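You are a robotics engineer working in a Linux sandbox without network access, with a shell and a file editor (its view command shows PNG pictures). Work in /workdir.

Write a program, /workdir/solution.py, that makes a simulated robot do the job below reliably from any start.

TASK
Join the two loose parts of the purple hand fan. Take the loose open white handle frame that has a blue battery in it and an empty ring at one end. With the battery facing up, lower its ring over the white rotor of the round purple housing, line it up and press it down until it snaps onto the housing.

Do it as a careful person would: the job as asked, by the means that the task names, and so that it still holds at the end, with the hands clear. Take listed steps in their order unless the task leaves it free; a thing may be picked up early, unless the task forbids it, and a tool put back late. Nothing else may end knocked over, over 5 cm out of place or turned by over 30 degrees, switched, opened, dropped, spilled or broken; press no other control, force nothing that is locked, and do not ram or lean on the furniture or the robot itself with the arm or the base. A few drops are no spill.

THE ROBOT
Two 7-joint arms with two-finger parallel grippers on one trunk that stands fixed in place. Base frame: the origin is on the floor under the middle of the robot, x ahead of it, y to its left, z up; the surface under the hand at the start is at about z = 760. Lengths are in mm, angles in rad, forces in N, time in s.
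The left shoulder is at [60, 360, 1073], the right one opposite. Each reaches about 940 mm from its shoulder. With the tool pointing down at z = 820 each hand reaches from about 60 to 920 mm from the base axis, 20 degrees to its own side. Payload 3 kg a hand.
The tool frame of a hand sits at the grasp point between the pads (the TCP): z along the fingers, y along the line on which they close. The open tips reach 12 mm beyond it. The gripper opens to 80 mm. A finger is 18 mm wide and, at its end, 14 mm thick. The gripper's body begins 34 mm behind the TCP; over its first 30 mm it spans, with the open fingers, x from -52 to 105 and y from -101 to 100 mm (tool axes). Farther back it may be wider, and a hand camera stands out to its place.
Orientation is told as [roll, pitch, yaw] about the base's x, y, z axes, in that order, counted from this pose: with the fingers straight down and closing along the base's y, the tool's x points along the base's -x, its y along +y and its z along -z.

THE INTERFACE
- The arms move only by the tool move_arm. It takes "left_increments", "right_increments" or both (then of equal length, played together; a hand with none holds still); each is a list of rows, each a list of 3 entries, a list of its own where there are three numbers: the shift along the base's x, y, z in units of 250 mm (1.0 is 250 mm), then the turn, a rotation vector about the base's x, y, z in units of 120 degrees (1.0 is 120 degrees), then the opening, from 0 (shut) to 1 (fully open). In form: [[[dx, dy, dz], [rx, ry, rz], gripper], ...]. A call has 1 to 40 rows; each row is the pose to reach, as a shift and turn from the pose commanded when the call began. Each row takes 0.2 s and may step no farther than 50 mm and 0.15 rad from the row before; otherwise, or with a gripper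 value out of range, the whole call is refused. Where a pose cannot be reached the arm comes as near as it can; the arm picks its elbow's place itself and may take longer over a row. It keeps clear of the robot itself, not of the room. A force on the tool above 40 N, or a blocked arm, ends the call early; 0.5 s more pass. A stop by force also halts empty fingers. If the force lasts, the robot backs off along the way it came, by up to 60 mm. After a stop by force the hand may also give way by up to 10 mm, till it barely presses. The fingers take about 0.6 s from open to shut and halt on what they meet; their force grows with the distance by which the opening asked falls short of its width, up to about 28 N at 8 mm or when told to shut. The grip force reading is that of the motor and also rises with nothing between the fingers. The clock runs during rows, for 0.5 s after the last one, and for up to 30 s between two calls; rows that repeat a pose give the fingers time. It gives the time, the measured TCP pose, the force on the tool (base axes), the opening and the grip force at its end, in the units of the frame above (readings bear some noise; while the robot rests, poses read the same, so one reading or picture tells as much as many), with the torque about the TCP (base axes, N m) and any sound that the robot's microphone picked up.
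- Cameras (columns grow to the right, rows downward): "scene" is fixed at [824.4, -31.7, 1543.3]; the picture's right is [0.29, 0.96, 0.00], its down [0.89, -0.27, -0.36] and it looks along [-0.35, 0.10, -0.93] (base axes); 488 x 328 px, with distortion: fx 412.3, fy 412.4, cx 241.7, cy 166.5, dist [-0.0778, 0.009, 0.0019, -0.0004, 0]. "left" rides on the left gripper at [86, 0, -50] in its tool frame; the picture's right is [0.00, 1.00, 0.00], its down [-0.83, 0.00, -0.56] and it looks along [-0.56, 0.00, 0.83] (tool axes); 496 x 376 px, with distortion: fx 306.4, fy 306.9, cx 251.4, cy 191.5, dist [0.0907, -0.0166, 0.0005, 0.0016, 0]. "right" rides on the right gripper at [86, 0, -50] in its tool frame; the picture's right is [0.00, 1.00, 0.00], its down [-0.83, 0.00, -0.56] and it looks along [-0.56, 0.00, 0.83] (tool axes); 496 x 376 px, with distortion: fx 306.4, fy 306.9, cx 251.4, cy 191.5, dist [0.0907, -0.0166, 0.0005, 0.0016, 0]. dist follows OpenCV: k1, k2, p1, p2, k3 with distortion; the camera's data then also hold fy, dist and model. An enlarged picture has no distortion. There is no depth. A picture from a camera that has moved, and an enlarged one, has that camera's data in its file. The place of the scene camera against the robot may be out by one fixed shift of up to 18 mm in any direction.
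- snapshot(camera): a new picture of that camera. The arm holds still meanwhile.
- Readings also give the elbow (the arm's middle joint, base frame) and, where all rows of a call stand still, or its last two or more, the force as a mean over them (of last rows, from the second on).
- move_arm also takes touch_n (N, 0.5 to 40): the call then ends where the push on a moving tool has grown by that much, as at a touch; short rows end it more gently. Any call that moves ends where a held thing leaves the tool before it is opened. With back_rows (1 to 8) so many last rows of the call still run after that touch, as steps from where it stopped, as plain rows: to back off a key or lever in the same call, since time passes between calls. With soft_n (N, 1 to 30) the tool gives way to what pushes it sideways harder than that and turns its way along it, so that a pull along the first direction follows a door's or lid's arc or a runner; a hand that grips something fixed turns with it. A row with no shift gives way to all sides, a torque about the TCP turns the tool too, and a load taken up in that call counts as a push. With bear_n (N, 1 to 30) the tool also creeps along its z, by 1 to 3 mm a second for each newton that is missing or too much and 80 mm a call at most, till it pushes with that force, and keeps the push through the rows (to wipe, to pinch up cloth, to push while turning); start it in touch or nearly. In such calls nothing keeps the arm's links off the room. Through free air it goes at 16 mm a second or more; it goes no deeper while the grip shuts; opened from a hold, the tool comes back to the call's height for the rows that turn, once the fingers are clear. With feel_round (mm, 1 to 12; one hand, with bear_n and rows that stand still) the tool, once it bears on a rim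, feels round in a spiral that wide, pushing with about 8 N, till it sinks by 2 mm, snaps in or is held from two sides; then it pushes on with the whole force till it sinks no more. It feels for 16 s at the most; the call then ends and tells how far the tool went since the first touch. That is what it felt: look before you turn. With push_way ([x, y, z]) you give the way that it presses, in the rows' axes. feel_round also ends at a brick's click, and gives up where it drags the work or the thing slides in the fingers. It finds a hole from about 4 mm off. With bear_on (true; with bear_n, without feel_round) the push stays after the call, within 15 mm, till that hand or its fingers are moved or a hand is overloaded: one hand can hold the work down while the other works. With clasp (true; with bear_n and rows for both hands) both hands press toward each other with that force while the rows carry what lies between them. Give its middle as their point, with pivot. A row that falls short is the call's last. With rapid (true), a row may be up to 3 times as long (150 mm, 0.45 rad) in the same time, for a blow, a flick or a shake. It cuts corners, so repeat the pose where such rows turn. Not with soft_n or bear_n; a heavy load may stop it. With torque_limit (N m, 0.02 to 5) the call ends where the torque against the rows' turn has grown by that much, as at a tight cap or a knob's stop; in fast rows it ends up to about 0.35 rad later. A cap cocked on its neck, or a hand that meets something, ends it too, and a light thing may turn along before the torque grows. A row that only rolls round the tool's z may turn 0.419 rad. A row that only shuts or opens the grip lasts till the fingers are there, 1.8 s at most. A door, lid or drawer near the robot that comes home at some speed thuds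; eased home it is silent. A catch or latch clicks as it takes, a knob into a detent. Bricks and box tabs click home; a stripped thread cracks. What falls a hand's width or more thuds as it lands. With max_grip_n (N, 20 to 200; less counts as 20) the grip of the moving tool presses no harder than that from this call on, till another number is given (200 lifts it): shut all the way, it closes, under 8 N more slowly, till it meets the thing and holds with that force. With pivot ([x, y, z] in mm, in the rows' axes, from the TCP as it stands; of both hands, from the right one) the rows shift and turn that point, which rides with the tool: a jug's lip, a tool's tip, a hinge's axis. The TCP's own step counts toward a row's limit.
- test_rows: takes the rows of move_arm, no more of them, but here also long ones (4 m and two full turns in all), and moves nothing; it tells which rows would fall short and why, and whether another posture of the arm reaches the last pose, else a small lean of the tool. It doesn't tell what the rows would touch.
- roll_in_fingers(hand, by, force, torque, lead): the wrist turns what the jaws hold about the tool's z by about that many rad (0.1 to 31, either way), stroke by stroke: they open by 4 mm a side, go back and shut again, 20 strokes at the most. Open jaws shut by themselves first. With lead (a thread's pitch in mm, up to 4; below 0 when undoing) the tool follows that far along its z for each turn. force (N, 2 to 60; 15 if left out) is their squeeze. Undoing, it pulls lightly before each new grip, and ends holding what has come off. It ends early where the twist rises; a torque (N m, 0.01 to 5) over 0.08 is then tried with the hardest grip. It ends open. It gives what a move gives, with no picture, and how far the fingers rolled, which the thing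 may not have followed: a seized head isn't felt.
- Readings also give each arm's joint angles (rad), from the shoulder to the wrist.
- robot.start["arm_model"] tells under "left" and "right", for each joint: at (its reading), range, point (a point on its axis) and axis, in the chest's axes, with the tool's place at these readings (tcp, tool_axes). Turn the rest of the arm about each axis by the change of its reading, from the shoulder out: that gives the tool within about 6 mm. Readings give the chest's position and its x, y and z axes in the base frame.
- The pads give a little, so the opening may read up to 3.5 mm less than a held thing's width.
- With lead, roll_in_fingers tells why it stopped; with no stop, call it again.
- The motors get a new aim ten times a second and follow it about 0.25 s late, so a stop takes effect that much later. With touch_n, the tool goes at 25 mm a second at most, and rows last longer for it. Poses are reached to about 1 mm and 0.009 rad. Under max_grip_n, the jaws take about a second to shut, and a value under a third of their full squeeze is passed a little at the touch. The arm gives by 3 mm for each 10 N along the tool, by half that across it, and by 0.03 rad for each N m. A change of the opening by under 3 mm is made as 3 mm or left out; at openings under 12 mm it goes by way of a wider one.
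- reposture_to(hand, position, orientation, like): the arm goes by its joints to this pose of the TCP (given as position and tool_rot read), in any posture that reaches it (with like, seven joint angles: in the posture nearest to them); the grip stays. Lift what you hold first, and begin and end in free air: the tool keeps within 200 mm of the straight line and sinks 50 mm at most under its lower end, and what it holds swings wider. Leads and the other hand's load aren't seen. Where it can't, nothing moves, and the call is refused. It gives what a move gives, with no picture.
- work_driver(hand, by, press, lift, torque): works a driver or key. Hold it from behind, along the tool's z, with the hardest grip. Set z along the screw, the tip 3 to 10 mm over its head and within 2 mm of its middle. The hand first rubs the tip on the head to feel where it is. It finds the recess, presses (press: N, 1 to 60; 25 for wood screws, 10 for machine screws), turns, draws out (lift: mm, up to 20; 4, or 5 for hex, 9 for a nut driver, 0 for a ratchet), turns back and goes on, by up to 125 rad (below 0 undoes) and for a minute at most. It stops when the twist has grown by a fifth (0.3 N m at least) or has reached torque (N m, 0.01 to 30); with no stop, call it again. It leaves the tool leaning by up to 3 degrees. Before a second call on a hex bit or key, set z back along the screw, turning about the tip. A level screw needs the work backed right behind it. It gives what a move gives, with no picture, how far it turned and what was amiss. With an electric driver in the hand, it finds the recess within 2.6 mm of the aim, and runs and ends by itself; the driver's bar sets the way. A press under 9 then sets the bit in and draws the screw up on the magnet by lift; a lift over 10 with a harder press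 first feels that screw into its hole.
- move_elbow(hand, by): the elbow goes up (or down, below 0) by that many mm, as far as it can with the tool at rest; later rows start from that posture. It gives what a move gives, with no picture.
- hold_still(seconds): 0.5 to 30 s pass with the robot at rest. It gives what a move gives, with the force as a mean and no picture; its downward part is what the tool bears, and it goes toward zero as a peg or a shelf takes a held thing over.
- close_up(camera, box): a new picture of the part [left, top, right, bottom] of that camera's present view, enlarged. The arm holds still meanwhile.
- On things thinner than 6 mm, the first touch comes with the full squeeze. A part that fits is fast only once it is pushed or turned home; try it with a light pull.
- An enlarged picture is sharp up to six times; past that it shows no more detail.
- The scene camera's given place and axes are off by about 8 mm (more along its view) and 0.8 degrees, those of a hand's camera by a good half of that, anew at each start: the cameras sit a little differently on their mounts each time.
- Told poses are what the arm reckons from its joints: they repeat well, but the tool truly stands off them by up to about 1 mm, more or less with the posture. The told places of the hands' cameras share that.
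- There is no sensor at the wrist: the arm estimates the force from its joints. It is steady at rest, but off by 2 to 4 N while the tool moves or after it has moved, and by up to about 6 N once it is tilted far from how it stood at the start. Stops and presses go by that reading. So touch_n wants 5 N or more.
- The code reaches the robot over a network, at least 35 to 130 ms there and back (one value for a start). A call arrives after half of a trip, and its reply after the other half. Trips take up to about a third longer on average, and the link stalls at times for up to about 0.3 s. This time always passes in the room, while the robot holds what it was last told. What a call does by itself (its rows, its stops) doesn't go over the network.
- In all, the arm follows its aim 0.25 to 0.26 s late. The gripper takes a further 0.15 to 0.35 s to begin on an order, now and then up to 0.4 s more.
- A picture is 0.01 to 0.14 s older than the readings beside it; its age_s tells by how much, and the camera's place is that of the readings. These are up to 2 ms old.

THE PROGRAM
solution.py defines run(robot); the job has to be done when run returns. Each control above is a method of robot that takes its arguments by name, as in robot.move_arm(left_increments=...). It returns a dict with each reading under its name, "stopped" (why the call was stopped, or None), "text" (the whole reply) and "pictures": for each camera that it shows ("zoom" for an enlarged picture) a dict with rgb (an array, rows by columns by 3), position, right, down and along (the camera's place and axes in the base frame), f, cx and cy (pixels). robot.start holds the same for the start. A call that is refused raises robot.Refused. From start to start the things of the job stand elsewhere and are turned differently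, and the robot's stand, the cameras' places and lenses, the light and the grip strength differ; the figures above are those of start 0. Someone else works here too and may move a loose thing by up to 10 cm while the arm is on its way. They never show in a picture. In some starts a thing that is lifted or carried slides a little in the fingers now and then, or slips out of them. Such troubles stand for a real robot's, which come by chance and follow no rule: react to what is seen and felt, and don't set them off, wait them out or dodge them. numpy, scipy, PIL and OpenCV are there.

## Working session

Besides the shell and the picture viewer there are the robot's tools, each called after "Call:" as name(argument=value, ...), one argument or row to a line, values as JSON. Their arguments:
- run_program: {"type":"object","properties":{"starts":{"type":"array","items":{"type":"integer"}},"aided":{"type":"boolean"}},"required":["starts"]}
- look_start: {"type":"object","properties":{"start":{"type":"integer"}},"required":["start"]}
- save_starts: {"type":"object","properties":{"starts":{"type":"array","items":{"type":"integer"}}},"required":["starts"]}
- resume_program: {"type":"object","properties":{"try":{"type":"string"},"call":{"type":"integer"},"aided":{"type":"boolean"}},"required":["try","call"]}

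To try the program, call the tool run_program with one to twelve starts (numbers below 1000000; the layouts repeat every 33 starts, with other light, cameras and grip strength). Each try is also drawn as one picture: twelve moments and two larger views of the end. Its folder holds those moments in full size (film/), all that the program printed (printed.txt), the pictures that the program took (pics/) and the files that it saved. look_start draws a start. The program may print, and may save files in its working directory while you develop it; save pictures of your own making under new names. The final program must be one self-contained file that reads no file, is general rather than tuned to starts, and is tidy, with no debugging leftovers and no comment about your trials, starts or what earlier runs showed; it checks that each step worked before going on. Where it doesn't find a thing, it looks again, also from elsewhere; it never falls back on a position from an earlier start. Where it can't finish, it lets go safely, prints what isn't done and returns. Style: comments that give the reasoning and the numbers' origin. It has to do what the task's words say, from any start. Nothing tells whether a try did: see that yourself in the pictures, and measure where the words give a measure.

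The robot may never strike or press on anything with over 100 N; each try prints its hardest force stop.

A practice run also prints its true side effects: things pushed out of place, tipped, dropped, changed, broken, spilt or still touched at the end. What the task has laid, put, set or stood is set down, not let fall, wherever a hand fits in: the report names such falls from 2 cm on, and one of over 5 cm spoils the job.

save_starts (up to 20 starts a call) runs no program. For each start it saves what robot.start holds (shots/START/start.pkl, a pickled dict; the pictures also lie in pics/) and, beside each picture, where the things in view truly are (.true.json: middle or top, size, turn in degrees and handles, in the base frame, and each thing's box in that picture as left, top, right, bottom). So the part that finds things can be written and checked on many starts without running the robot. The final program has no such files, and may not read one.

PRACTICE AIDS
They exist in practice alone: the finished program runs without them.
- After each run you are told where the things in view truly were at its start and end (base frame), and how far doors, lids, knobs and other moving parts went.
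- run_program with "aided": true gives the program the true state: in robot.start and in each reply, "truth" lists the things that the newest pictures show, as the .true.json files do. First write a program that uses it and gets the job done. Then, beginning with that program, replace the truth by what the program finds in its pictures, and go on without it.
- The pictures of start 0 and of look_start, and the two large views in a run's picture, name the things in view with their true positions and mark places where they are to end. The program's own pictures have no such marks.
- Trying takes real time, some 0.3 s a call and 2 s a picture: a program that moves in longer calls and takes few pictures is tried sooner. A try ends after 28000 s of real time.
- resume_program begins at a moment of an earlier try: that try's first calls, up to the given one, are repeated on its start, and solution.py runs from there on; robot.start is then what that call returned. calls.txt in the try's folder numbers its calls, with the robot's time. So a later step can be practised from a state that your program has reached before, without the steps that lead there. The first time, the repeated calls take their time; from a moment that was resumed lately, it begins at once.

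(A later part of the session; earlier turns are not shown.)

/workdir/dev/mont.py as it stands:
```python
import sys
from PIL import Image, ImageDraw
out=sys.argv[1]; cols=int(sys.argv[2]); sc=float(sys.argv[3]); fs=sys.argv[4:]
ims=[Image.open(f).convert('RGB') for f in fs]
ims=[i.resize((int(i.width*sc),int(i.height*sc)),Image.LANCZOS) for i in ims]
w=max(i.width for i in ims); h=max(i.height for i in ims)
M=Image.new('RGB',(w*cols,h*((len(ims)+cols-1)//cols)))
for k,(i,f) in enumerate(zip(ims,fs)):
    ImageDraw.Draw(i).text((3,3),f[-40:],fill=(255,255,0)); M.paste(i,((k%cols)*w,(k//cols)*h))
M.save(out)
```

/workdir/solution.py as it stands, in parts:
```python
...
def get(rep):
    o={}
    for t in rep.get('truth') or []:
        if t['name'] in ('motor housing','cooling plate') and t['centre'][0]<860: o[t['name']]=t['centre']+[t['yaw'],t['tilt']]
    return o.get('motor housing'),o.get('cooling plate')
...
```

View /workdir/start0/pics/000_scene.png

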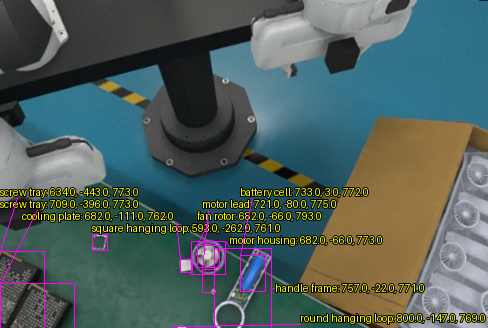

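```bash
cd /workdir; ls runs/004_start0/pics runs/005_start0/pics runs/006_start0/pics runs/007_start9/pics runs/008_start9/pics; cat solution.py | head -60; cat dev/maps.py; cat dev/summ.py; cat dev/ov.py
```

```text
runs/004_start0/pics:
000_left.json
000_left.png
000_right.json
000_right.png
000_scene.json
000_scene.png
002_zoom.json
002_zoom.png
004_zoom.json
004_zoom.png
007_zoom.json
007_zoom.png
009_zoom.json
009_zoom.png
012_zoom.json
012_zoom.png
014_zoom.json
014_zoom.png
017_right.json
017_right.png
018_zoom.json
018_zoom.png
020_right.json
020_right.png
021_zoom.json
021_zoom.png
024_right.json
024_right.png
025_zoom.json
025_zoom.png

runs/005_start0/pics:
000_left.json
000_left.png
000_right.json
000_right.png
000_scene.json
000_scene.png
002_left.json
002_left.png
003_zoom.json
003_zoom.png
006_left.json
006_left.png
007_zoom.json
007_zoom.png
009_left.json
009_left.png
010_zoom.json
010_zoom.png
013_left.json
013_left.png
014_zoom.json
014_zoom.png
016_left.json
016_left.png
017_zoom.json
017_zoom.png
020_left.json
020_left.png
021_zoom.json
021_zoom.png
024_left.json
024_left.png
025_zoom.json
025_zoom.png
027_left.json
027_left.png
028_zoom.json
028_zoom.png
031_left.json
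031_left.png
032_zoom.json
032_zoom.png
035_right.json
035_right.png
036_zoom.json
036_zoom.png
039_right.json
039_right.png
040_zoom.json
040_zoom.png
043_right.json
043_right.png
044_zoom.json
044_zoom.png
047_right.json
047_right.png
048_zoom.json
048_zoom.png
050_right.json
050_right.png
051_zoom.json
051_zoom.png

runs/006_start0/pics:
000_left.json
000_left.png
000_right.json
000_right.png
000_scene.json
000_scene.png
004_right.json
004_right.png
006_right.json
006_right.png
008_right.json
008_right.png
011_right.json
011_right.png
014_right.json
014_right.png
016_right.json
016_right.png
018_right.json
018_right.png
020_right.json
020_right.png
023_right.json
023_right.png
025_right.json
025_right.png
027_right.json
027_right.png
029_right.json
029_right.png
031_right.json
031_right.png
034_right.json
034_right.png
036_right.json
036_right.png
038_right.json
038_right.png
040_right.json
040_right.png
042_right.json
042_right.png
045_right.json
045_right.png
047_right.json
047_right.png
049_right.json
049_right.png
051_right.json
051_right.png
053_right.json
053_right.png

runs/007_start9/pics:
000_left.json
000_left.png
000_right.json
000_right.png
000_scene.json
000_scene.png
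006_right.json
006_right.png
010_right.json
010_right.png
014_right.json
014_right.png
016_right.json
016_right.png
019_right.json
019_right.png
023_right.json
023_right.png
026_right.json
026_right.png
030_right.json
030_right.png
033_right.json
033_right.png
036_right.json
036_right.png
040_right.json
040_right.png
043_right.json
043_right.png
047_right.json
047_right.png
049_right.json
049_right.png

runs/008_start9/pics:
031_right.json
031_right.png
033_right.json
033_right.png
035_right.json
035_right.png
038_right.json
038_right.png
040_right.json
040_right.png
042_right.json
042_right.png
044_right.json
044_right.png
047_right.json
047_right.png
049_right.json
049_right.png
051_right.json
051_right.png
053_right.json
053_right.png
056_right.json
056_right.png
058_right.json
058_right.png
060_right.json
060_right.png
062_right.json
062_right.png
065_right.json
065_right.png
067_right.json
067_right.png
069_right.json
069_right.png
071_right.json
071_right.png
074_right.json
074_right.png
import numpy as np, pickle
from scipy.spatial.transform import Rotation as Rot
R0=np.diag([-1.,1.,-1.])
def rot_of(rpy): return Rot.from_euler('xyz',rpy).as_matrix()@R0
def Rz(a): return Rot.from_rotvec([0,0,a]).as_matrix()
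def Ry(a): return Rot.from_rotvec([0,a,0]).as_matrix()
class Arm:
    def __init__(s,robot,side):
        s.r=robot; s.side=side; s.last=robot.start
        s.p=np.array(robot.start[side+'_position'],float); s.R=rot_of(robot.start[side+'_tool_rot']); s.g=min(1,robot.start[side+'_finger_gap']/80)
    def rows(s,p,R,g,step=40,ang=0.12,hold=0):
        d=np.array(p)-s.p; rv=Rot.from_matrix(R@s.R.T).as_rotvec()
        n=max(1,int(np.ceil(max(np.linalg.norm(d)/step,np.linalg.norm(rv)/ang))))
        rows=[[list(d*k/n/250),list(rv*k/n/np.radians(120)),g] for k in range(1,n+1)]
        return rows+[rows[-1]]*hold
    def go(s,p=None,R=None,g=None,step=40,ang=0.12,hold=0,**kw):
        p=s.p if p is None else np.array(p,float); R=s.R if R is None else R; g=s.g if g is None else g
        rep=s.r.move_arm(**{s.side+'_increments':s.rows(p,R,g,step,ang,hold)},**kw)
        s.last=rep; s.g=g
        mp=np.array(rep[s.side+'_position']); mR=rot_of(rep[s.side+'_tool_rot'])
        if rep['stopped'] or np.linalg.norm(mp-p)>4 : 
            print('SHORT',rep['stopped'],p,mp); s.p,s.R=(mp,mR) if rep['stopped'] or 'out of reach' in rep['text'] else (p,R)
        else: s.p=p; s.R=R
        return rep
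    def look(s,target,dist,yaw,pitch=0.):
        R=Rz(yaw)@Ry(pitch)@R0
        along=R@np.array([-.5613,0,.8277]); cam=np.array(target)-along*dist
        return s.go(cam-R@np.array([86,0,-50.]),R,hold=1)
def tr(rep,names=('motor housing','handle frame'),near=None):
    for t in rep.get('truth') or []:
        if t['name'] in names and t['centre'][0]<860: print('      ',t['name'],t['centre'],t['yaw'],t['tilt'],t['foot_top_z'])
def st(rep,s='right'):
    print(rep['time'],rep[s+'_position'],rep[s+'_tool_rot'],'F',rep[s+'_ft_force'],'M',rep[s+'_moment'],'gap',rep[s+'_finger_gap'],rep[s+'_grasp_force'],rep['stopped'],[k for k in rep if not k.startswith(('left','right','chest','time','stopped','text','pictures','truth'))], [l for l in rep['text'].split('\n') if not l.startswith(('left_','right_','chest','time','right joints','left joints'))])
def get(rep):
    o={}
    for t in rep.get('truth') or []:
        if t['name'] in ('motor housing','cooling plate') and t['centre'][0]<860: o[t['name']]=t['centre']+[t['yaw'],t['tilt']]
    return o.get('motor housing'),o.get('cooling plate')
def run(robot):
    a=Arm(robot,'right'); a.g=0
    p0=a.p.copy(); R=a.R.copy()
    c=np.array([38,26,0.])/46; t=np.array([-c[1],c[0],0])
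    log=[]
    def rec(tag,rep):
        h,k=get(rep); log.append((tag,h,k)); return h,k
    base=p0-c*42
    for lift in (6,10,15,20,26):
        h,k=rec('lift',a.go(p0+[0,0,lift],step=4,hold=1)); print('lift',lift,h,k)
    for lift in (15,8,3,0):
        h,k=rec('lift',a.go(p0+[0,0,lift],step=4,hold=1)); print('lift',lift,h,k)
    tests=[(35,45,0),(35,-45,0),(50,45,0),(50,-45,0),(20,45,0),(20,-45,0),(0,30,0),(0,-30,0),(35,35,-35),(35,-35,-35),(45,0,25)]
    for rho,deg,dr in tests:
        a.go(base+[0,0,3],R,step=6); h0,k0=rec('reset',a.go(base+[0,0,0.],hold=1))
        a.go(base+[0,0,3],R)
        out=[]
        for f in (1/3,2/3,1):
            M=Rz(np.radians(deg*f)); q=base+c*rho-M@(c*rho)+c*dr*f
            h,k=rec((rho,deg,dr,f),a.go(q+[0,0,3],M@R,step=4,ang=0.08))
            out.append(k and (k[3]-k0[3],round(float(np.hypot(k[0]-k0[0],k[1]-k0[1])))))
        h,k=rec((rho,deg,dr,'down'),a.go(q,hold=1))
import json,pickle,numpy as np,cv2
def proj(p,P):
    A=np.array([p['right'],p['down'],p['along']]); q=(P-p['position'])@A.T
    x=q[...,0]/q[...,2]; y=q[...,1]/q[...,2]; k1,k2,p1,p2,k3=p['dist']; r2=x*x+y*y; s=1+k1*r2+k2*r2*r2
    return p['cx']+p['f']*(x*s+2*p1*x*y+p2*(r2+2*x*x)), p['cy']+p['fy']*(y*s+p1*(r2+2*y*y)+2*p2*x*y)
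ims=[]
for s in range(33):
    d=pickle.load(open(f'shots/{s}/start.pkl','rb'))
    h=[t for t in json.load(open(f'shots/{s}/pics/000_scene.true.json'))['things'] if t['name']=='motor housing'][0]
    c=np.array(h['centre'][:2]); 
    gy,gx=np.meshgrid(np.arange(200,-200,-1.),np.arange(200,-200,-1.))
    P=np.stack([gx+c[0],gy+c[1],770+0*gx],-1)
    u,v=proj(d['pictures']['scene'],P)
    im=cv2.remap(d['pictures']['scene']['rgb'][...,::-1].copy(),u.astype('f4'),v.astype('f4'),cv2.INTER_CUBIC)
    a=np.radians(h['yaw']-90); U=np.array([np.cos(a),np.sin(a)]); V=np.array([-U[1],U[0]])
    pts=np.array([U*x+V*y for x,y in[(20,17),(131,17),(131,-17),(20,-17)]])
    cv2.polylines(im,[np.round(200-pts[:,::-1]).astype(np.int32)],True,(0,0,255),1)
    g=c+56*U
    cv2.putText(im,f"{s} R{np.hypot(*(g-[60,-360])):.0f} L{np.hypot(*(g-[60,360])):.0f}",(5,20),0,.7,(0,255,255),2)
    ims.append(cv2.resize(im,(320,320),interpolation=cv2.INTER_AREA))
ims+= [ims[0]*0]*3
cv2.imwrite('dev/m.png',np.vstack([np.hstack(ims[i*6:i*6+6]) for i in range(6)]))
import json,pickle,numpy as np
from PIL import Image, ImageDraw
for s in range(33):
    d=pickle.load(open(f'shots/{s}/start.pkl','rb'))
    th={}
    seen={}
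    for c in ['scene','left','right']:
        for t in json.load(open(f'shots/{s}/pics/000_{c}.true.json'))['things']:
            th[(t['name'],tuple(t['centre']))]=t
            seen.setdefault((t['name'],tuple(t['centre'])),[]).append(c[0])
    print('---',s,d['left_position'],d['right_position'], d['pictures']['scene']['position'], d['pictures']['scene']['along'])
    for k,t in th.items():
        if t['name'] in('motor housing','handle frame','battery cell','motor plug'):
            print('   ',t['name'],t['centre'],t.get('yaw'),t.get('tilt'),t.get('foot_top_z'),t.get('size'),seen[k])
for part,(a,b) in enumerate([(0,9),(9,18),(18,27),(27,33)]):
    im=Image.new('RGB',(488*3,328*3))
    for i,s in enumerate(range(a,b)):
        d=pickle.load(open(f'shots/{s}/start.pkl','rb'))
        p=Image.fromarray(d['pictures']['scene']['rgb']); ImageDraw.Draw(p).text((5,5),str(s),fill=(255,255,0))
        im.paste(p,((i%3)*488,(i//3)*328))
    im.save(f'dev/scene{part}.png')
import json,numpy as np,cv2,sys
from scipy.spatial.transform import Rotation as Rot
from scipy.ndimage import map_coordinates, gaussian_filter
from scipy.optimize import least_squares
D='runs/005_start0/pics/'
off=np.load('dev/off005.npy')
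def proj(c,off,P):
    A=np.array([c['right'],c['down'],c['along']]); q=(P-np.array(c['position']))@A.T
    q=Rot.from_rotvec(off[3:]).apply(q-off[:3])
    return np.stack([c['cx']+c['f']*q[:,0]/q[:,2],c['cy']+c['f']*q[:,1]/q[:,2]],1)
c0=np.array([793.4,-58.4,760]); u=np.array([-1,1,0])/2**.5; v=np.cross([0,0,1],u); B=np.array([u,v,[0,0,1]])
def W(P): return (P+[-0.1,-1.2,0])@B+c0
t=np.linspace(0,2*np.pi,120)
def circ(r,z): return np.stack([r*np.cos(t),r*np.sin(t),z+0*t],1)
curves=[(circ(23.0,16.6),(0,0,255)),(circ(26.0,16.6),(0,255,255)),(circ(27,6.6),(255,0,255)),(circ(23,6.6),(255,255,0))]
ims=[]
for k in ['003','007','010','014']:
    c=json.load(open(D+k+'_zoom.json')); im=cv2.imread(D+k+'_zoom.png'); S=2
    im=cv2.resize(im,None,fx=S,fy=S,interpolation=cv2.INTER_CUBIC)
    for P,col in curves:
        for p in proj(c,off,W(P)): cv2.circle(im,tuple(np.round((p+.5)*S-.5).astype(int)),1,col,-1)
    ims.append(cv2.resize(im,(992,752)))
cv2.imwrite('dev/m.png',np.vstack([np.hstack(ims[:2]),np.hstack(ims[2:])]))
```

```bash
cd /workdir; python dev/mont.py dev/m.png 3 1.0 runs/005_start0/pics/*.png; python -c "
import json;d=json.load(open('shots/0/pics/000_right.true.json'));
for t in (d if isinstance(d,list) else d.get('things',d)): print(t)" | head -30; ls shots/0/pics
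```

```text
{'name': 'motor housing', 'centre': [682.0, -66.0, 773.0], 'size': [59.0, 59.0, 26.0], 'yaw': 59.0, 'tilt': 0, 'foot_top_z': [760.0, 786.0], 'box': [378, 135, 444, 192]}
{'name': 'square hanging loop', 'centre': [593.0, -262.0, 761.0], 'size': [31.0, 28.0, 4.0], 'yaw': 159.0, 'tilt': 0, 'foot_top_z': [759.0, 764.0], 'box': [219, 65, 251, 100]}
{'name': 'fan rotor', 'centre': [682.0, -66.0, 793.0], 'moves': 'turns', 'axis': [0.0, 0.0, 1.0], 'pivot': [682.0, -66.0, 790.0], 'now': 0.0, 'shut_open': [0.0, 360.0], 'box': [397, 153, 441, 190]}
{'name': 'cooling plate', 'centre': [682.0, -111.0, 762.0], 'size': [20.0, 20.0, 4.0], 'yaw': -7.0, 'tilt': 0, 'foot_top_z': [760.0, 764.0], 'box': [353, 151, 377, 169]}
{'name': 'screw tray', 'centre': [709.0, -396.0, 773.0], 'size': [82.0, 114.0, 27.0], 'yaw': -131.0, 'tilt': 0, 'foot_top_z': [760.0, 787.0], 'box': [67, 127, 183, 237]}
{'name': 'motor lead', 'centre': [721.0, -80.0, 775.0], 'corners': [[743.0, -74.0, 766.0], [743.0, -74.0, 766.0], [701.0, -77.0, 776.0], [701.0, -77.0, 776.0]], 'top_z': 782.0, 'box': [384, 179, 397, 204]}
{'name': 'screw tray', 'centre': [634.0, -443.0, 773.0], 'size': [82.0, 114.0, 27.0], 'yaw': -129.0, 'tilt': 0, 'foot_top_z': [760.0, 787.0], 'box': [-8, 49, 128, 188]}
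{'name': 'round hanging loop', 'centre': [800.0, -147.0, 769.0], 'size': [31.0, 33.0, 4.0], 'yaw': -115.0, 'tilt': 7, 'foot_top_z': [765.0, 774.0], 'box': [308, 229, 334, 249]}
{'name': 'motor plug', 'centre': [743.0, -74.0, 763.0], 'size': [6.0, 8.0, 6.0], 'yaw': 47.0, 'tilt': 0, 'foot_top_z': [760.0, 766.0], 'box': [381, 199, 390, 206]}
{'name': 'fan button', 'centre': [755.0, -44.0, 768.0], 'handles': [[754.0, -45.0, 768.0]], 'moves': 'slides', 'axis': [0.71, 0.71, 0.0], 'now': -0.0, 'shut_open': [0.0, 1.0], 'box': [406, 209, 414, 215]}
{'name': 'handle frame', 'centre': [879.0, -185.0, 781.0], 'size': [54.0, 157.0, 21.0], 'yaw': -115.0, 'tilt': 7, 'foot_top_z': [760.0, 801.0], 'box': [269, 237, 331, 323]}
{'name': 'rear shell', 'centre': [879.0, -185.0, 793.0], 'size': [62.0, 160.0, 48.0], 'yaw': -115.0, 'tilt': 7, 'foot_top_z': [759.0, 827.0], 'box': [259, 243, 331, 342]}
{'name': 'handle frame', 'centre': [757.0, -22.0, 771.0], 'size': [54.0, 157.0, 21.0], 'yaw': -135.0, 'tilt': 0, 'foot_top_z': [760.0, 781.0], 'box': [370, 165, 503, 256]}
{'name': 'battery cell', 'centre': [733.0, 3.0, 772.0], 'size': [18.0, 65.0, 18.0], 'yaw': -135.0, 'tilt': 0, 'foot_top_z': [763.0, 781.0], 'box': [426, 178, 490, 221]}
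{'name': 'fan rotor', 'centre': [924.0, -206.0, 796.0], 'moves': 'turns', 'axis': [-0.12, 0.05, 0.99], 'pivot': [925.0, -206.0, 793.0], 'now': -0.0, 'shut_open': [0.0, 360.0], 'box': [267, 314, 284, 322]}
{'name': 'hand fan', 'centre': [927.0, -207.0, 776.0], 'size': [59.0, 59.0, 26.0], 'yaw': -115.0, 'tilt': 7, 'foot_top_z': [760.0, 793.0], 'box': [258, 281, 279, 307]}
000_left.json
000_left.png
000_left.true.json
000_right.json
000_right.png
000_right.true.json
000_scene.json
000_scene.png
000_scene.true.json
```

View /workdir/dev/m.png

```text
read_image /workdir/dev/m.png failed: ret.returncode=1, ret.stderr=b'convert: the picture is 1488x4136 pixels; each side may be at most 4096\n'
```

```bash
cd /workdir; P=runs/005_start0/pics; python dev/mont.py dev/m.png 3 1.0 $P/002_left.png $P/003_zoom.png $P/007_zoom.png $P/010_zoom.png $P/017_zoom.png $P/021_zoom.png $P/035_right.png $P/036_zoom.png $P/044_zoom.png; P=runs/007_start9/pics; python dev/mont.py dev/m2.png 3 1.0 $P/006_right.png $P/010_right.png $P/016_right.png $P/019_right.png $P/023_right.png $P/026_right.png $P/033_right.png $P/043_right.png $P/049_right.png
```

```text
(no output)
```

View /workdir/dev/m.png

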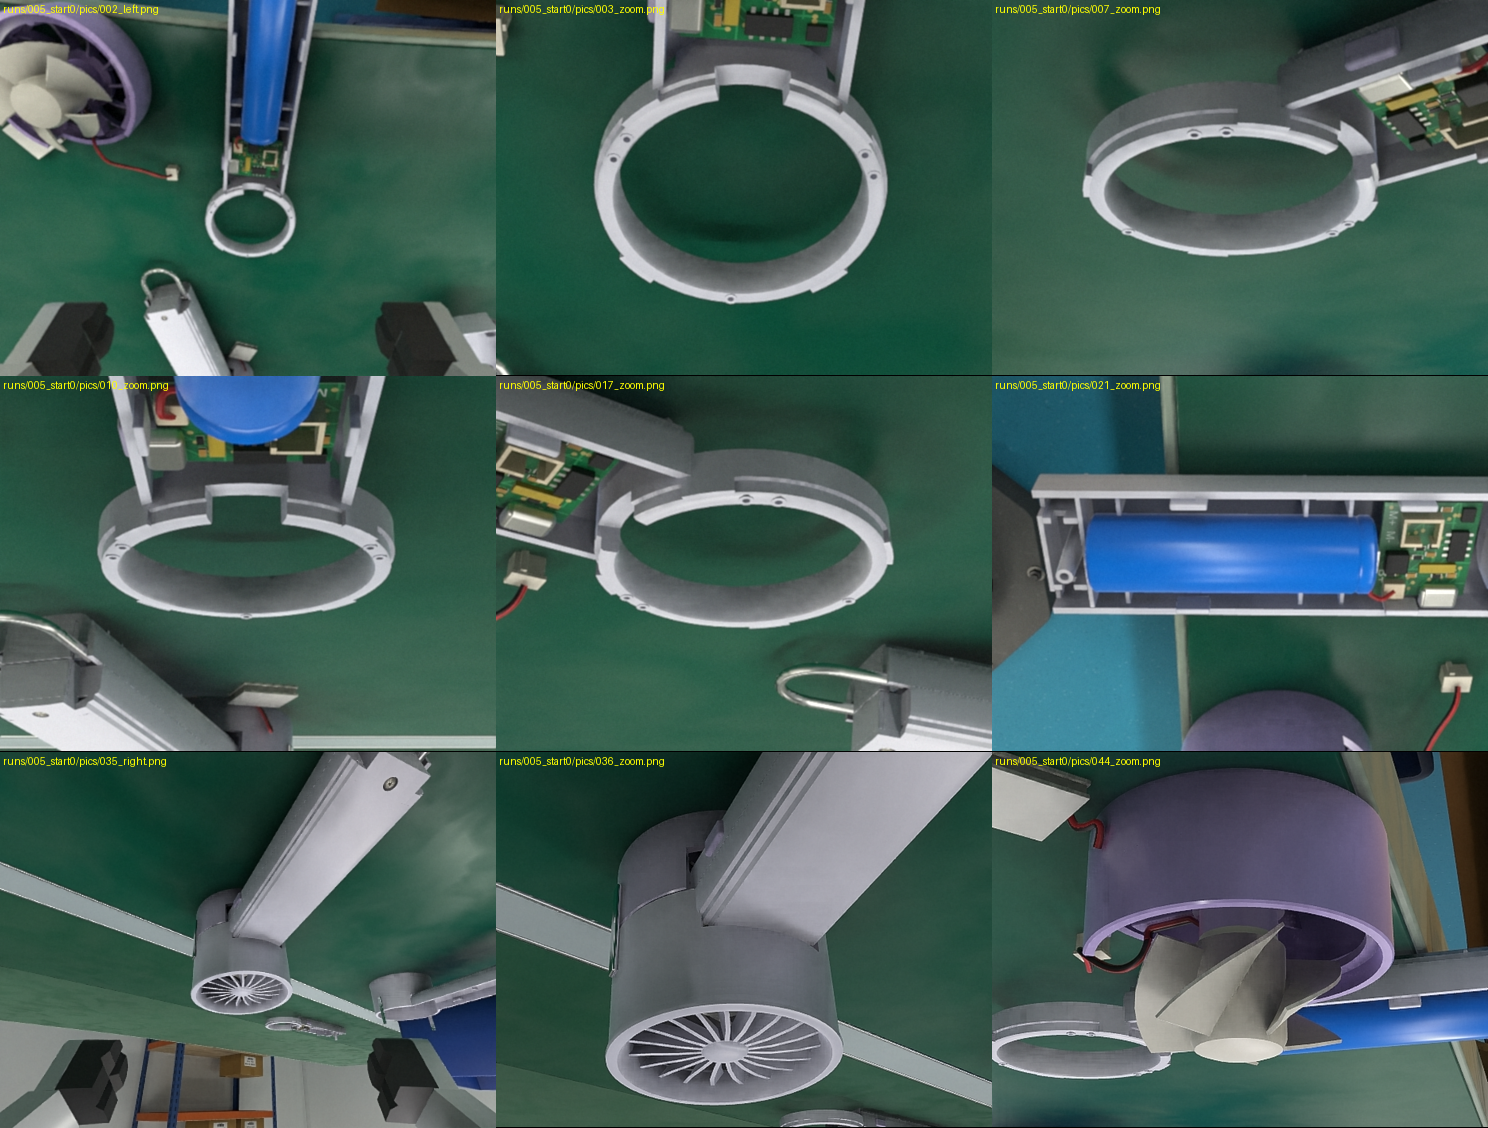

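View /workdir/dev/m2.png

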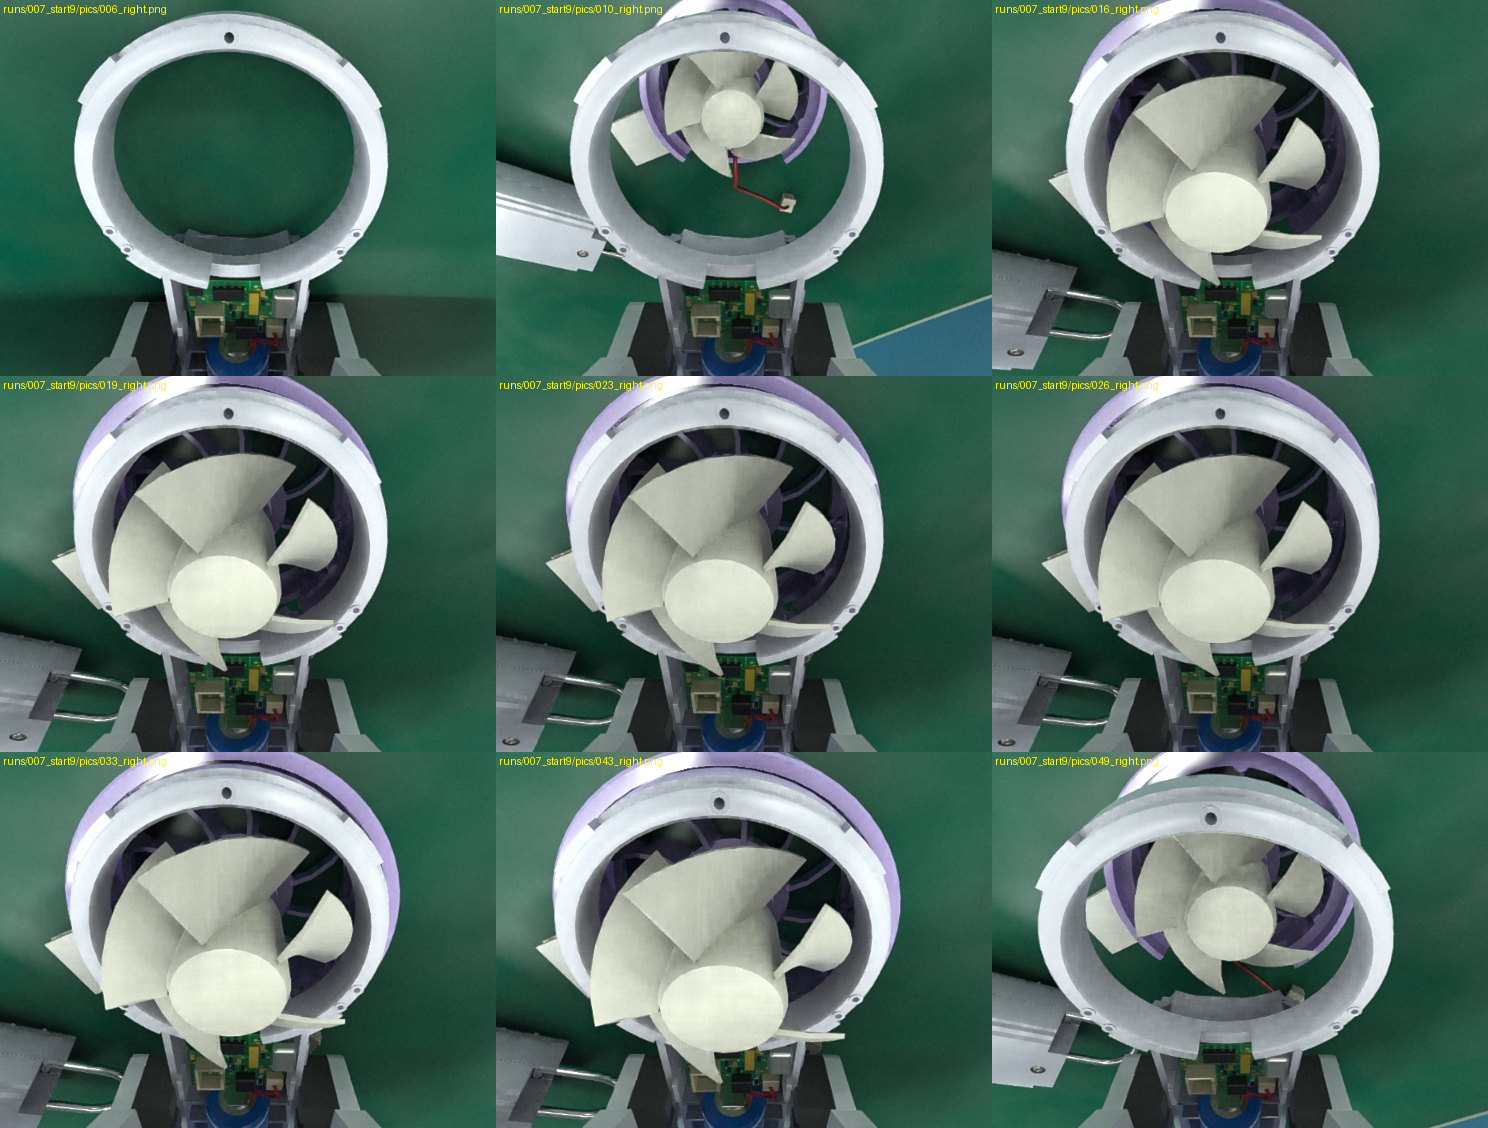

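```bash
cd /workdir; python dev/maps.py; python - <<'E'
import json,pickle,numpy as np
for s in range(33):
    d=pickle.load(open(f'shots/{s}/start.pkl','rb'))
    th={}
    for c in ['scene','left','right']:
        for t in json.load(open(f'shots/{s}/pics/000_{c}.true.json'))['things']:
            th[(t['name'],tuple(t['centre']))]=t
    h=[t for t in th.values() if t['name']=='motor housing'][0]
    fr=[t for t in th.values() if t['name']=='handle frame' and t.get('tilt')==0 and t['centre'][2]==771 ]
    bt=[t for t in th.values() if t['name']=='battery cell' and t['centre'][2]==772 ]
    print(s,'H',h['centre'][:2],'notch',(h['yaw']-90+180)%360-180,'F',[(t['centre'][:2],(t['yaw']-90)%360) for t in fr],'B',[(t['centre'][:2]) for t in bt], 'L',np.round(d['left_position']),'R',np.round(d['right_position']))
E
```

```text
0 H [682.0, -66.0] notch -31.0 F [([757.0, -22.0], 135.0)] B [[733.0, 3.0]] L [ 515.  170. 1059.] R [ 593. -246. 1033.]
1 H [829.0, -251.0] notch 86.0 F [] B [] L [ 650.  133. 1045.] R [ 562. -377.  969.]
2 H [595.0, -324.0] notch -22.0 F [([793.0, 14.0], 135.0)] B [[768.0, 38.0]] L [602. 120. 993.] R [ 499. -410. 1025.]
3 H [780.0, -91.0] notch 45.0 F [] B [] L [ 556.  220. 1050.] R [ 524. -271.  992.]
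4 H [735.0, -70.0] notch 179.0 F [] B [] L [ 518.  255. 1031.] R [ 566. -280.  968.]
5 H [690.0, -170.0] notch -58.0 F [] B [] L [500. 179. 974.] R [ 581. -324. 1046.]
6 H [723.0, -104.0] notch -17.0 F [([757.0, -22.0], 135.0)] B [[733.0, 3.0]] L [ 575.  151. 1006.] R [ 479. -218. 1005.]
7 H [572.0, -194.0] notch -131.0 F [] B [] L [592. 166. 994.] R [ 585. -310.  983.]
8 H [844.0, -276.0] notch 160.0 F [] B [] L [ 479.   79. 1021.] R [ 320. -690. 1028.]
9 H [752.0, -226.0] notch 95.0 F [] B [[733.0, 3.0]] L [609. 212. 963.] R [ 536. -385. 1056.]
10 H [650.0, -162.0] notch -133.0 F [] B [[768.0, 38.0]] L [612. 141. 992.] R [ 501. -282. 1000.]
11 H [646.0, -333.0] notch 40.0 F [([828.0, -22.0], 135.0)] B [[803.0, 3.0]] L [566.  41. 992.] R [ 541. -436. 1070.]
12 H [894.0, -229.0] notch -175.0 F [([828.0, 49.0], 135.0)] B [[803.0, 74.0]] L [ 630.  178. 1042.] R [ 490. -294. 1003.]
13 H [846.0, -306.0] notch -56.0 F [([793.0, 14.0], 135.0)] B [[768.0, 38.0]] L [674. 127. 963.] R [ 314. -695. 1005.]
14 H [853.0, -266.0] notch -115.0 F [] B [] L [ 655.  176. 1063.] R [ 467. -259.  984.]
15 H [649.0, -97.0] notch 64.0 F [([757.0, -22.0], 135.0)] B [[733.0, 3.0]] L [593. 203. 967.] R [ 482. -308. 1067.]
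16 H [832.0, -194.0] notch -144.0 F [([828.0, 49.0], 135.0)] B [[803.0, 74.0]] L [ 560.  241. 1064.] R [ 505. -227. 1032.]
17 H [796.0, -328.0] notch 150.0 F [] B [] L [ 524.   98. 1062.] R [ 530. -376. 1028.]
18 H [695.0, -88.0] notch 29.0 F [([793.0, 14.0], 135.0)] B [[768.0, 38.0]] L [629. 230. 984.] R [ 575. -261. 1054.]
19 H [747.0, -46.0] notch 79.0 F [([828.0, 49.0], 135.0)] B [[803.0, 74.0]] L [ 537.  224. 1039.] R [ 663. -217.  986.]
20 H [586.0, 186.0] notch 175.0 F [([501.0, 570.0], 180.0)] B [[466.0, 570.0]] L [ 386.  540. 1068.] R [485.   9. 968.]
21 H [817.0, -214.0] notch 157.0 F [([793.0, 14.0], 135.0)] B [[768.0, 38.0]] L [531. 127. 977.] R [ 480. -257. 1051.]
22 H [791.0, -320.0] notch -7.0 F [] B [] L [548. 156. 998.] R [ 300. -705.  963.]
23 H [705.0, -83.0] notch 61.0 F [([757.0, -22.0], 135.0)] B [[733.0, 3.0]] L [508. 131. 987.] R [ 599. -244. 1039.]
24 H [805.0, -283.0] notch 146.0 F [] B [] L [ 408.   50. 1051.] R [ 510. -403.  981.]
25 H [844.0, -304.0] notch -128.0 F [] B [] L [480.  72. 967.] R [ 548. -394. 1061.]
26 H [851.0, -253.0] notch -8.0 F [] B [[768.0, 38.0]] L [ 597.  146. 1023.] R [ 582. -362. 1069.]
27 H [716.0, -221.0] notch 142.0 F [] B [] L [543. 143. 999.] R [ 574. -337.  967.]
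28 H [714.0, -181.0] notch 55.0 F [([828.0, -22.0], 135.0)] B [[803.0, 3.0]] L [ 545.  135. 1071.] R [ 457. -271. 1019.]
29 H [644.0, -134.0] notch 76.0 F [([757.0, -22.0], 135.0)] B [[733.0, 3.0]] L [ 513.  200. 1002.] R [ 467. -228. 1013.]
30 H [766.0, -110.0] notch -146.0 F [] B [] L [516. 161. 977.] R [ 579. -244.  977.]
31 H [580.0, -165.0] notch -31.0 F [([793.0, 14.0], 135.0)] B [[768.0, 38.0]] L [ 621.  175. 1013.] R [ 482. -304. 1010.]
32 H [494.0, 279.0] notch -108.0 F [([501.0, 520.0], 180.0)] B [[466.0, 520.0]] L [ 391.  578. 1002.] R [ 480.   72. 1031.]
```

View /workdir/dev/m.png

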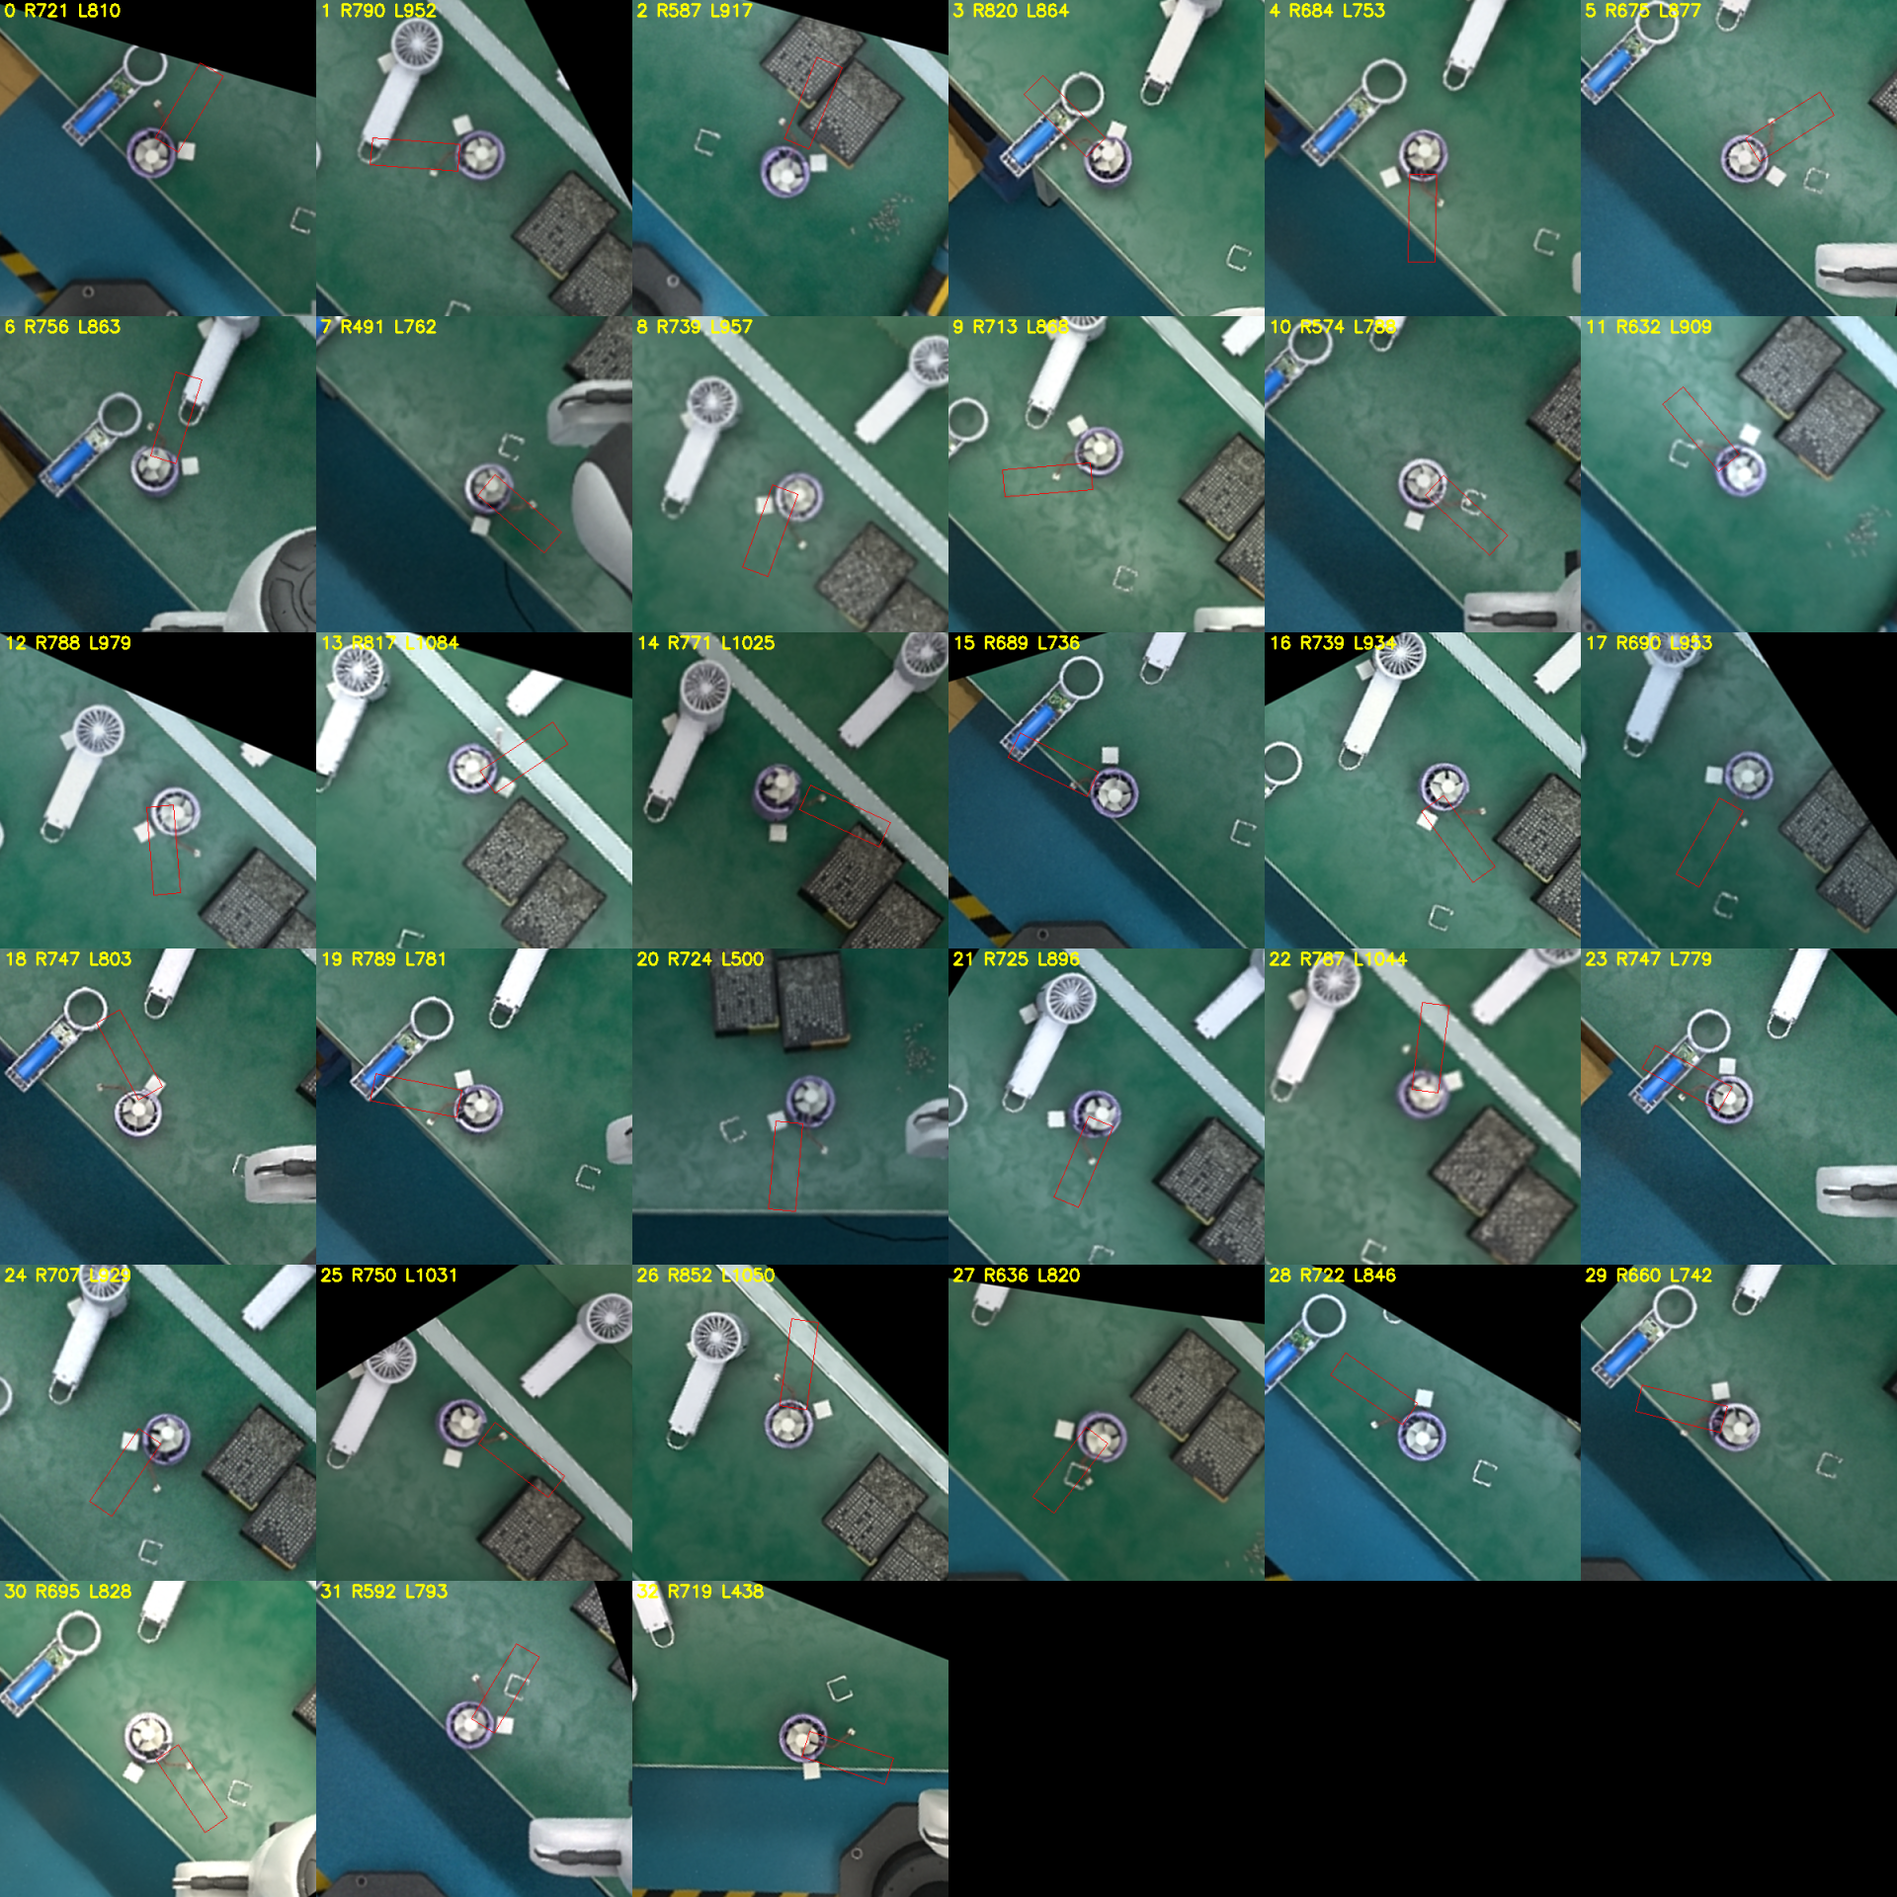

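```bash
cd /workdir; P=runs/004_start0/pics; python dev/mont.py dev/m.png 3 1.0 $P/002_zoom.png $P/004_zoom.png $P/007_zoom.png $P/009_zoom.png $P/012_zoom.png $P/014_zoom.png $P/017_right.png $P/018_zoom.png $P/021_zoom.png  $P/020_right.png $P/024_right.png $P/025_zoom.png; cat runs/004_start0/calls.txt | cut -c1-200 | head -30; python -c "
import pickle;d=pickle.load(open('shots/0/start.pkl','rb'));print(d.keys());print(d['arm_model']['right']); print({k:v for k,v in d['pictures']['right'].items() if k!='rgb'}); print(d['text'])"
```

```text
1 2.5 s move_arm
2 2.6 s close_up
3 4.6 s move_arm
4 4.7 s close_up
5 7.2 s move_arm
6 7.3 s close_up
7 11.4 s move_arm
8 11.5 s close_up
9 17.3 s move_arm
10 17.3 s close_up
11 20.7 s move_arm
12 20.7 s close_up
13 22.8 s move_arm
14 22.8 s snapshot
15 22.9 s close_up
16 24.3 s move_arm
17 24.4 s snapshot
18 24.5 s close_up
19 27.9 s move_arm
20 27.9 s snapshot
21 28.0 s close_up
dict_keys(['stopped', 'text', 'time', 'left_position', 'left_tool_rot', 'left_ft_force', 'left_moment', 'left_finger_gap', 'left_grasp_force', 'left_joint angles', 'left_elbow', 'right_position', 'right_tool_rot', 'right_ft_force', 'right_moment', 'right_finger_gap', 'right_grasp_force', 'right_joint angles', 'right_elbow', 'chest position', 'chest axes', 'pictures', 'arm_model'])
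{'at': [0.12828, 0.03089, 0.08255, 2.13349, -0.00314, 0.97773, 0.21241], 'range': [[-2.86234, 2.86234], [-1.72788, 1.72788], [-2.86234, 2.86234], [0.10472, 3.03687], [-2.86234, 2.86234], [-0.57596, 3.12414], [-3.64774, 2.07694]], 'point': [[60.0, -360.0, 0.0], [60.0, -360.0, 0.0], [69.7, -358.8, 315.8], [150.3, -341.5, 313.3], [506.6, -264.8, 166.9], [506.6, -264.8, 166.9], [592.6, -246.3, 59.9]], 'axis': [[0.0, 0.0, 1.0], [-0.1279, 0.9918, 0.0], [0.0307, 0.004, 0.9995], [-0.2093, 0.9779, 0.0026], [0.8103, 0.1749, -0.5593], [-0.211, 0.9775, 0.0], [-0.0004, -0.0001, -1.0]], 'slides': [False, False, False, False, False, False, False], 'tcp': [592.6, -246.3, -40.1], 'tool_axes': [[-1.0, -0.0002, 0.0004], [-0.0002, 1.0, -0.0001], [-0.0004, -0.0001, -1.0]]}
{'position': array([ 506.5, -246.1, 1083.7]), 'right': array([-6.e-04,  1.e+00,  4.e-04]), 'down': array([8.276e-01, 3.000e-04, 5.613e-01]), 'along': array([ 5.613e-01,  7.000e-04, -8.276e-01]), 'f': 306.4, 'cx': 251.4, 'cy': 191.5, 'fy': 306.9, 'dist': array([ 0.0907, -0.0166,  0.0005,  0.0016,  0.    ]), 'model': 'radial', 'age_s': 0.024}
time: 0.0
left_position: [515.0, 170.1, 1059.3]
left_tool_rot: [0.0, 0.0, 0.0]
left_ft_force: [0.0, 0.0, 0.0]
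left_moment: [0.0, 0.0, 0.0]
left_finger_gap: 79.9
left_grasp_force: 0.0
left_joint angles: [0.302, -0.148, 0.091, 2.272, 0.016, 1.018, 0.384]
left_elbow: [91.0, 343.2, 1398.1]
right_position: [592.7, -246.3, 1032.8]
right_tool_rot: [0.0, 0.0, 0.0]
right_ft_force: [0.0, 0.0, 0.0]
right_moment: [0.0, 0.0, 0.0]
right_finger_gap: 79.9
right_grasp_force: 0.1
right_joint angles: [0.129, 0.031, 0.082, 2.133, -0.003, 0.977, 0.213]
right_elbow: [150.0, -341.2, 1386.1]
chest position: [-0.0, 0.0, 1072.8]
chest axes: [[1.0, 0.0002, 0.0], [-0.0002, 1.0, 0.0], [0.0, 0.0, 1.0]]
```

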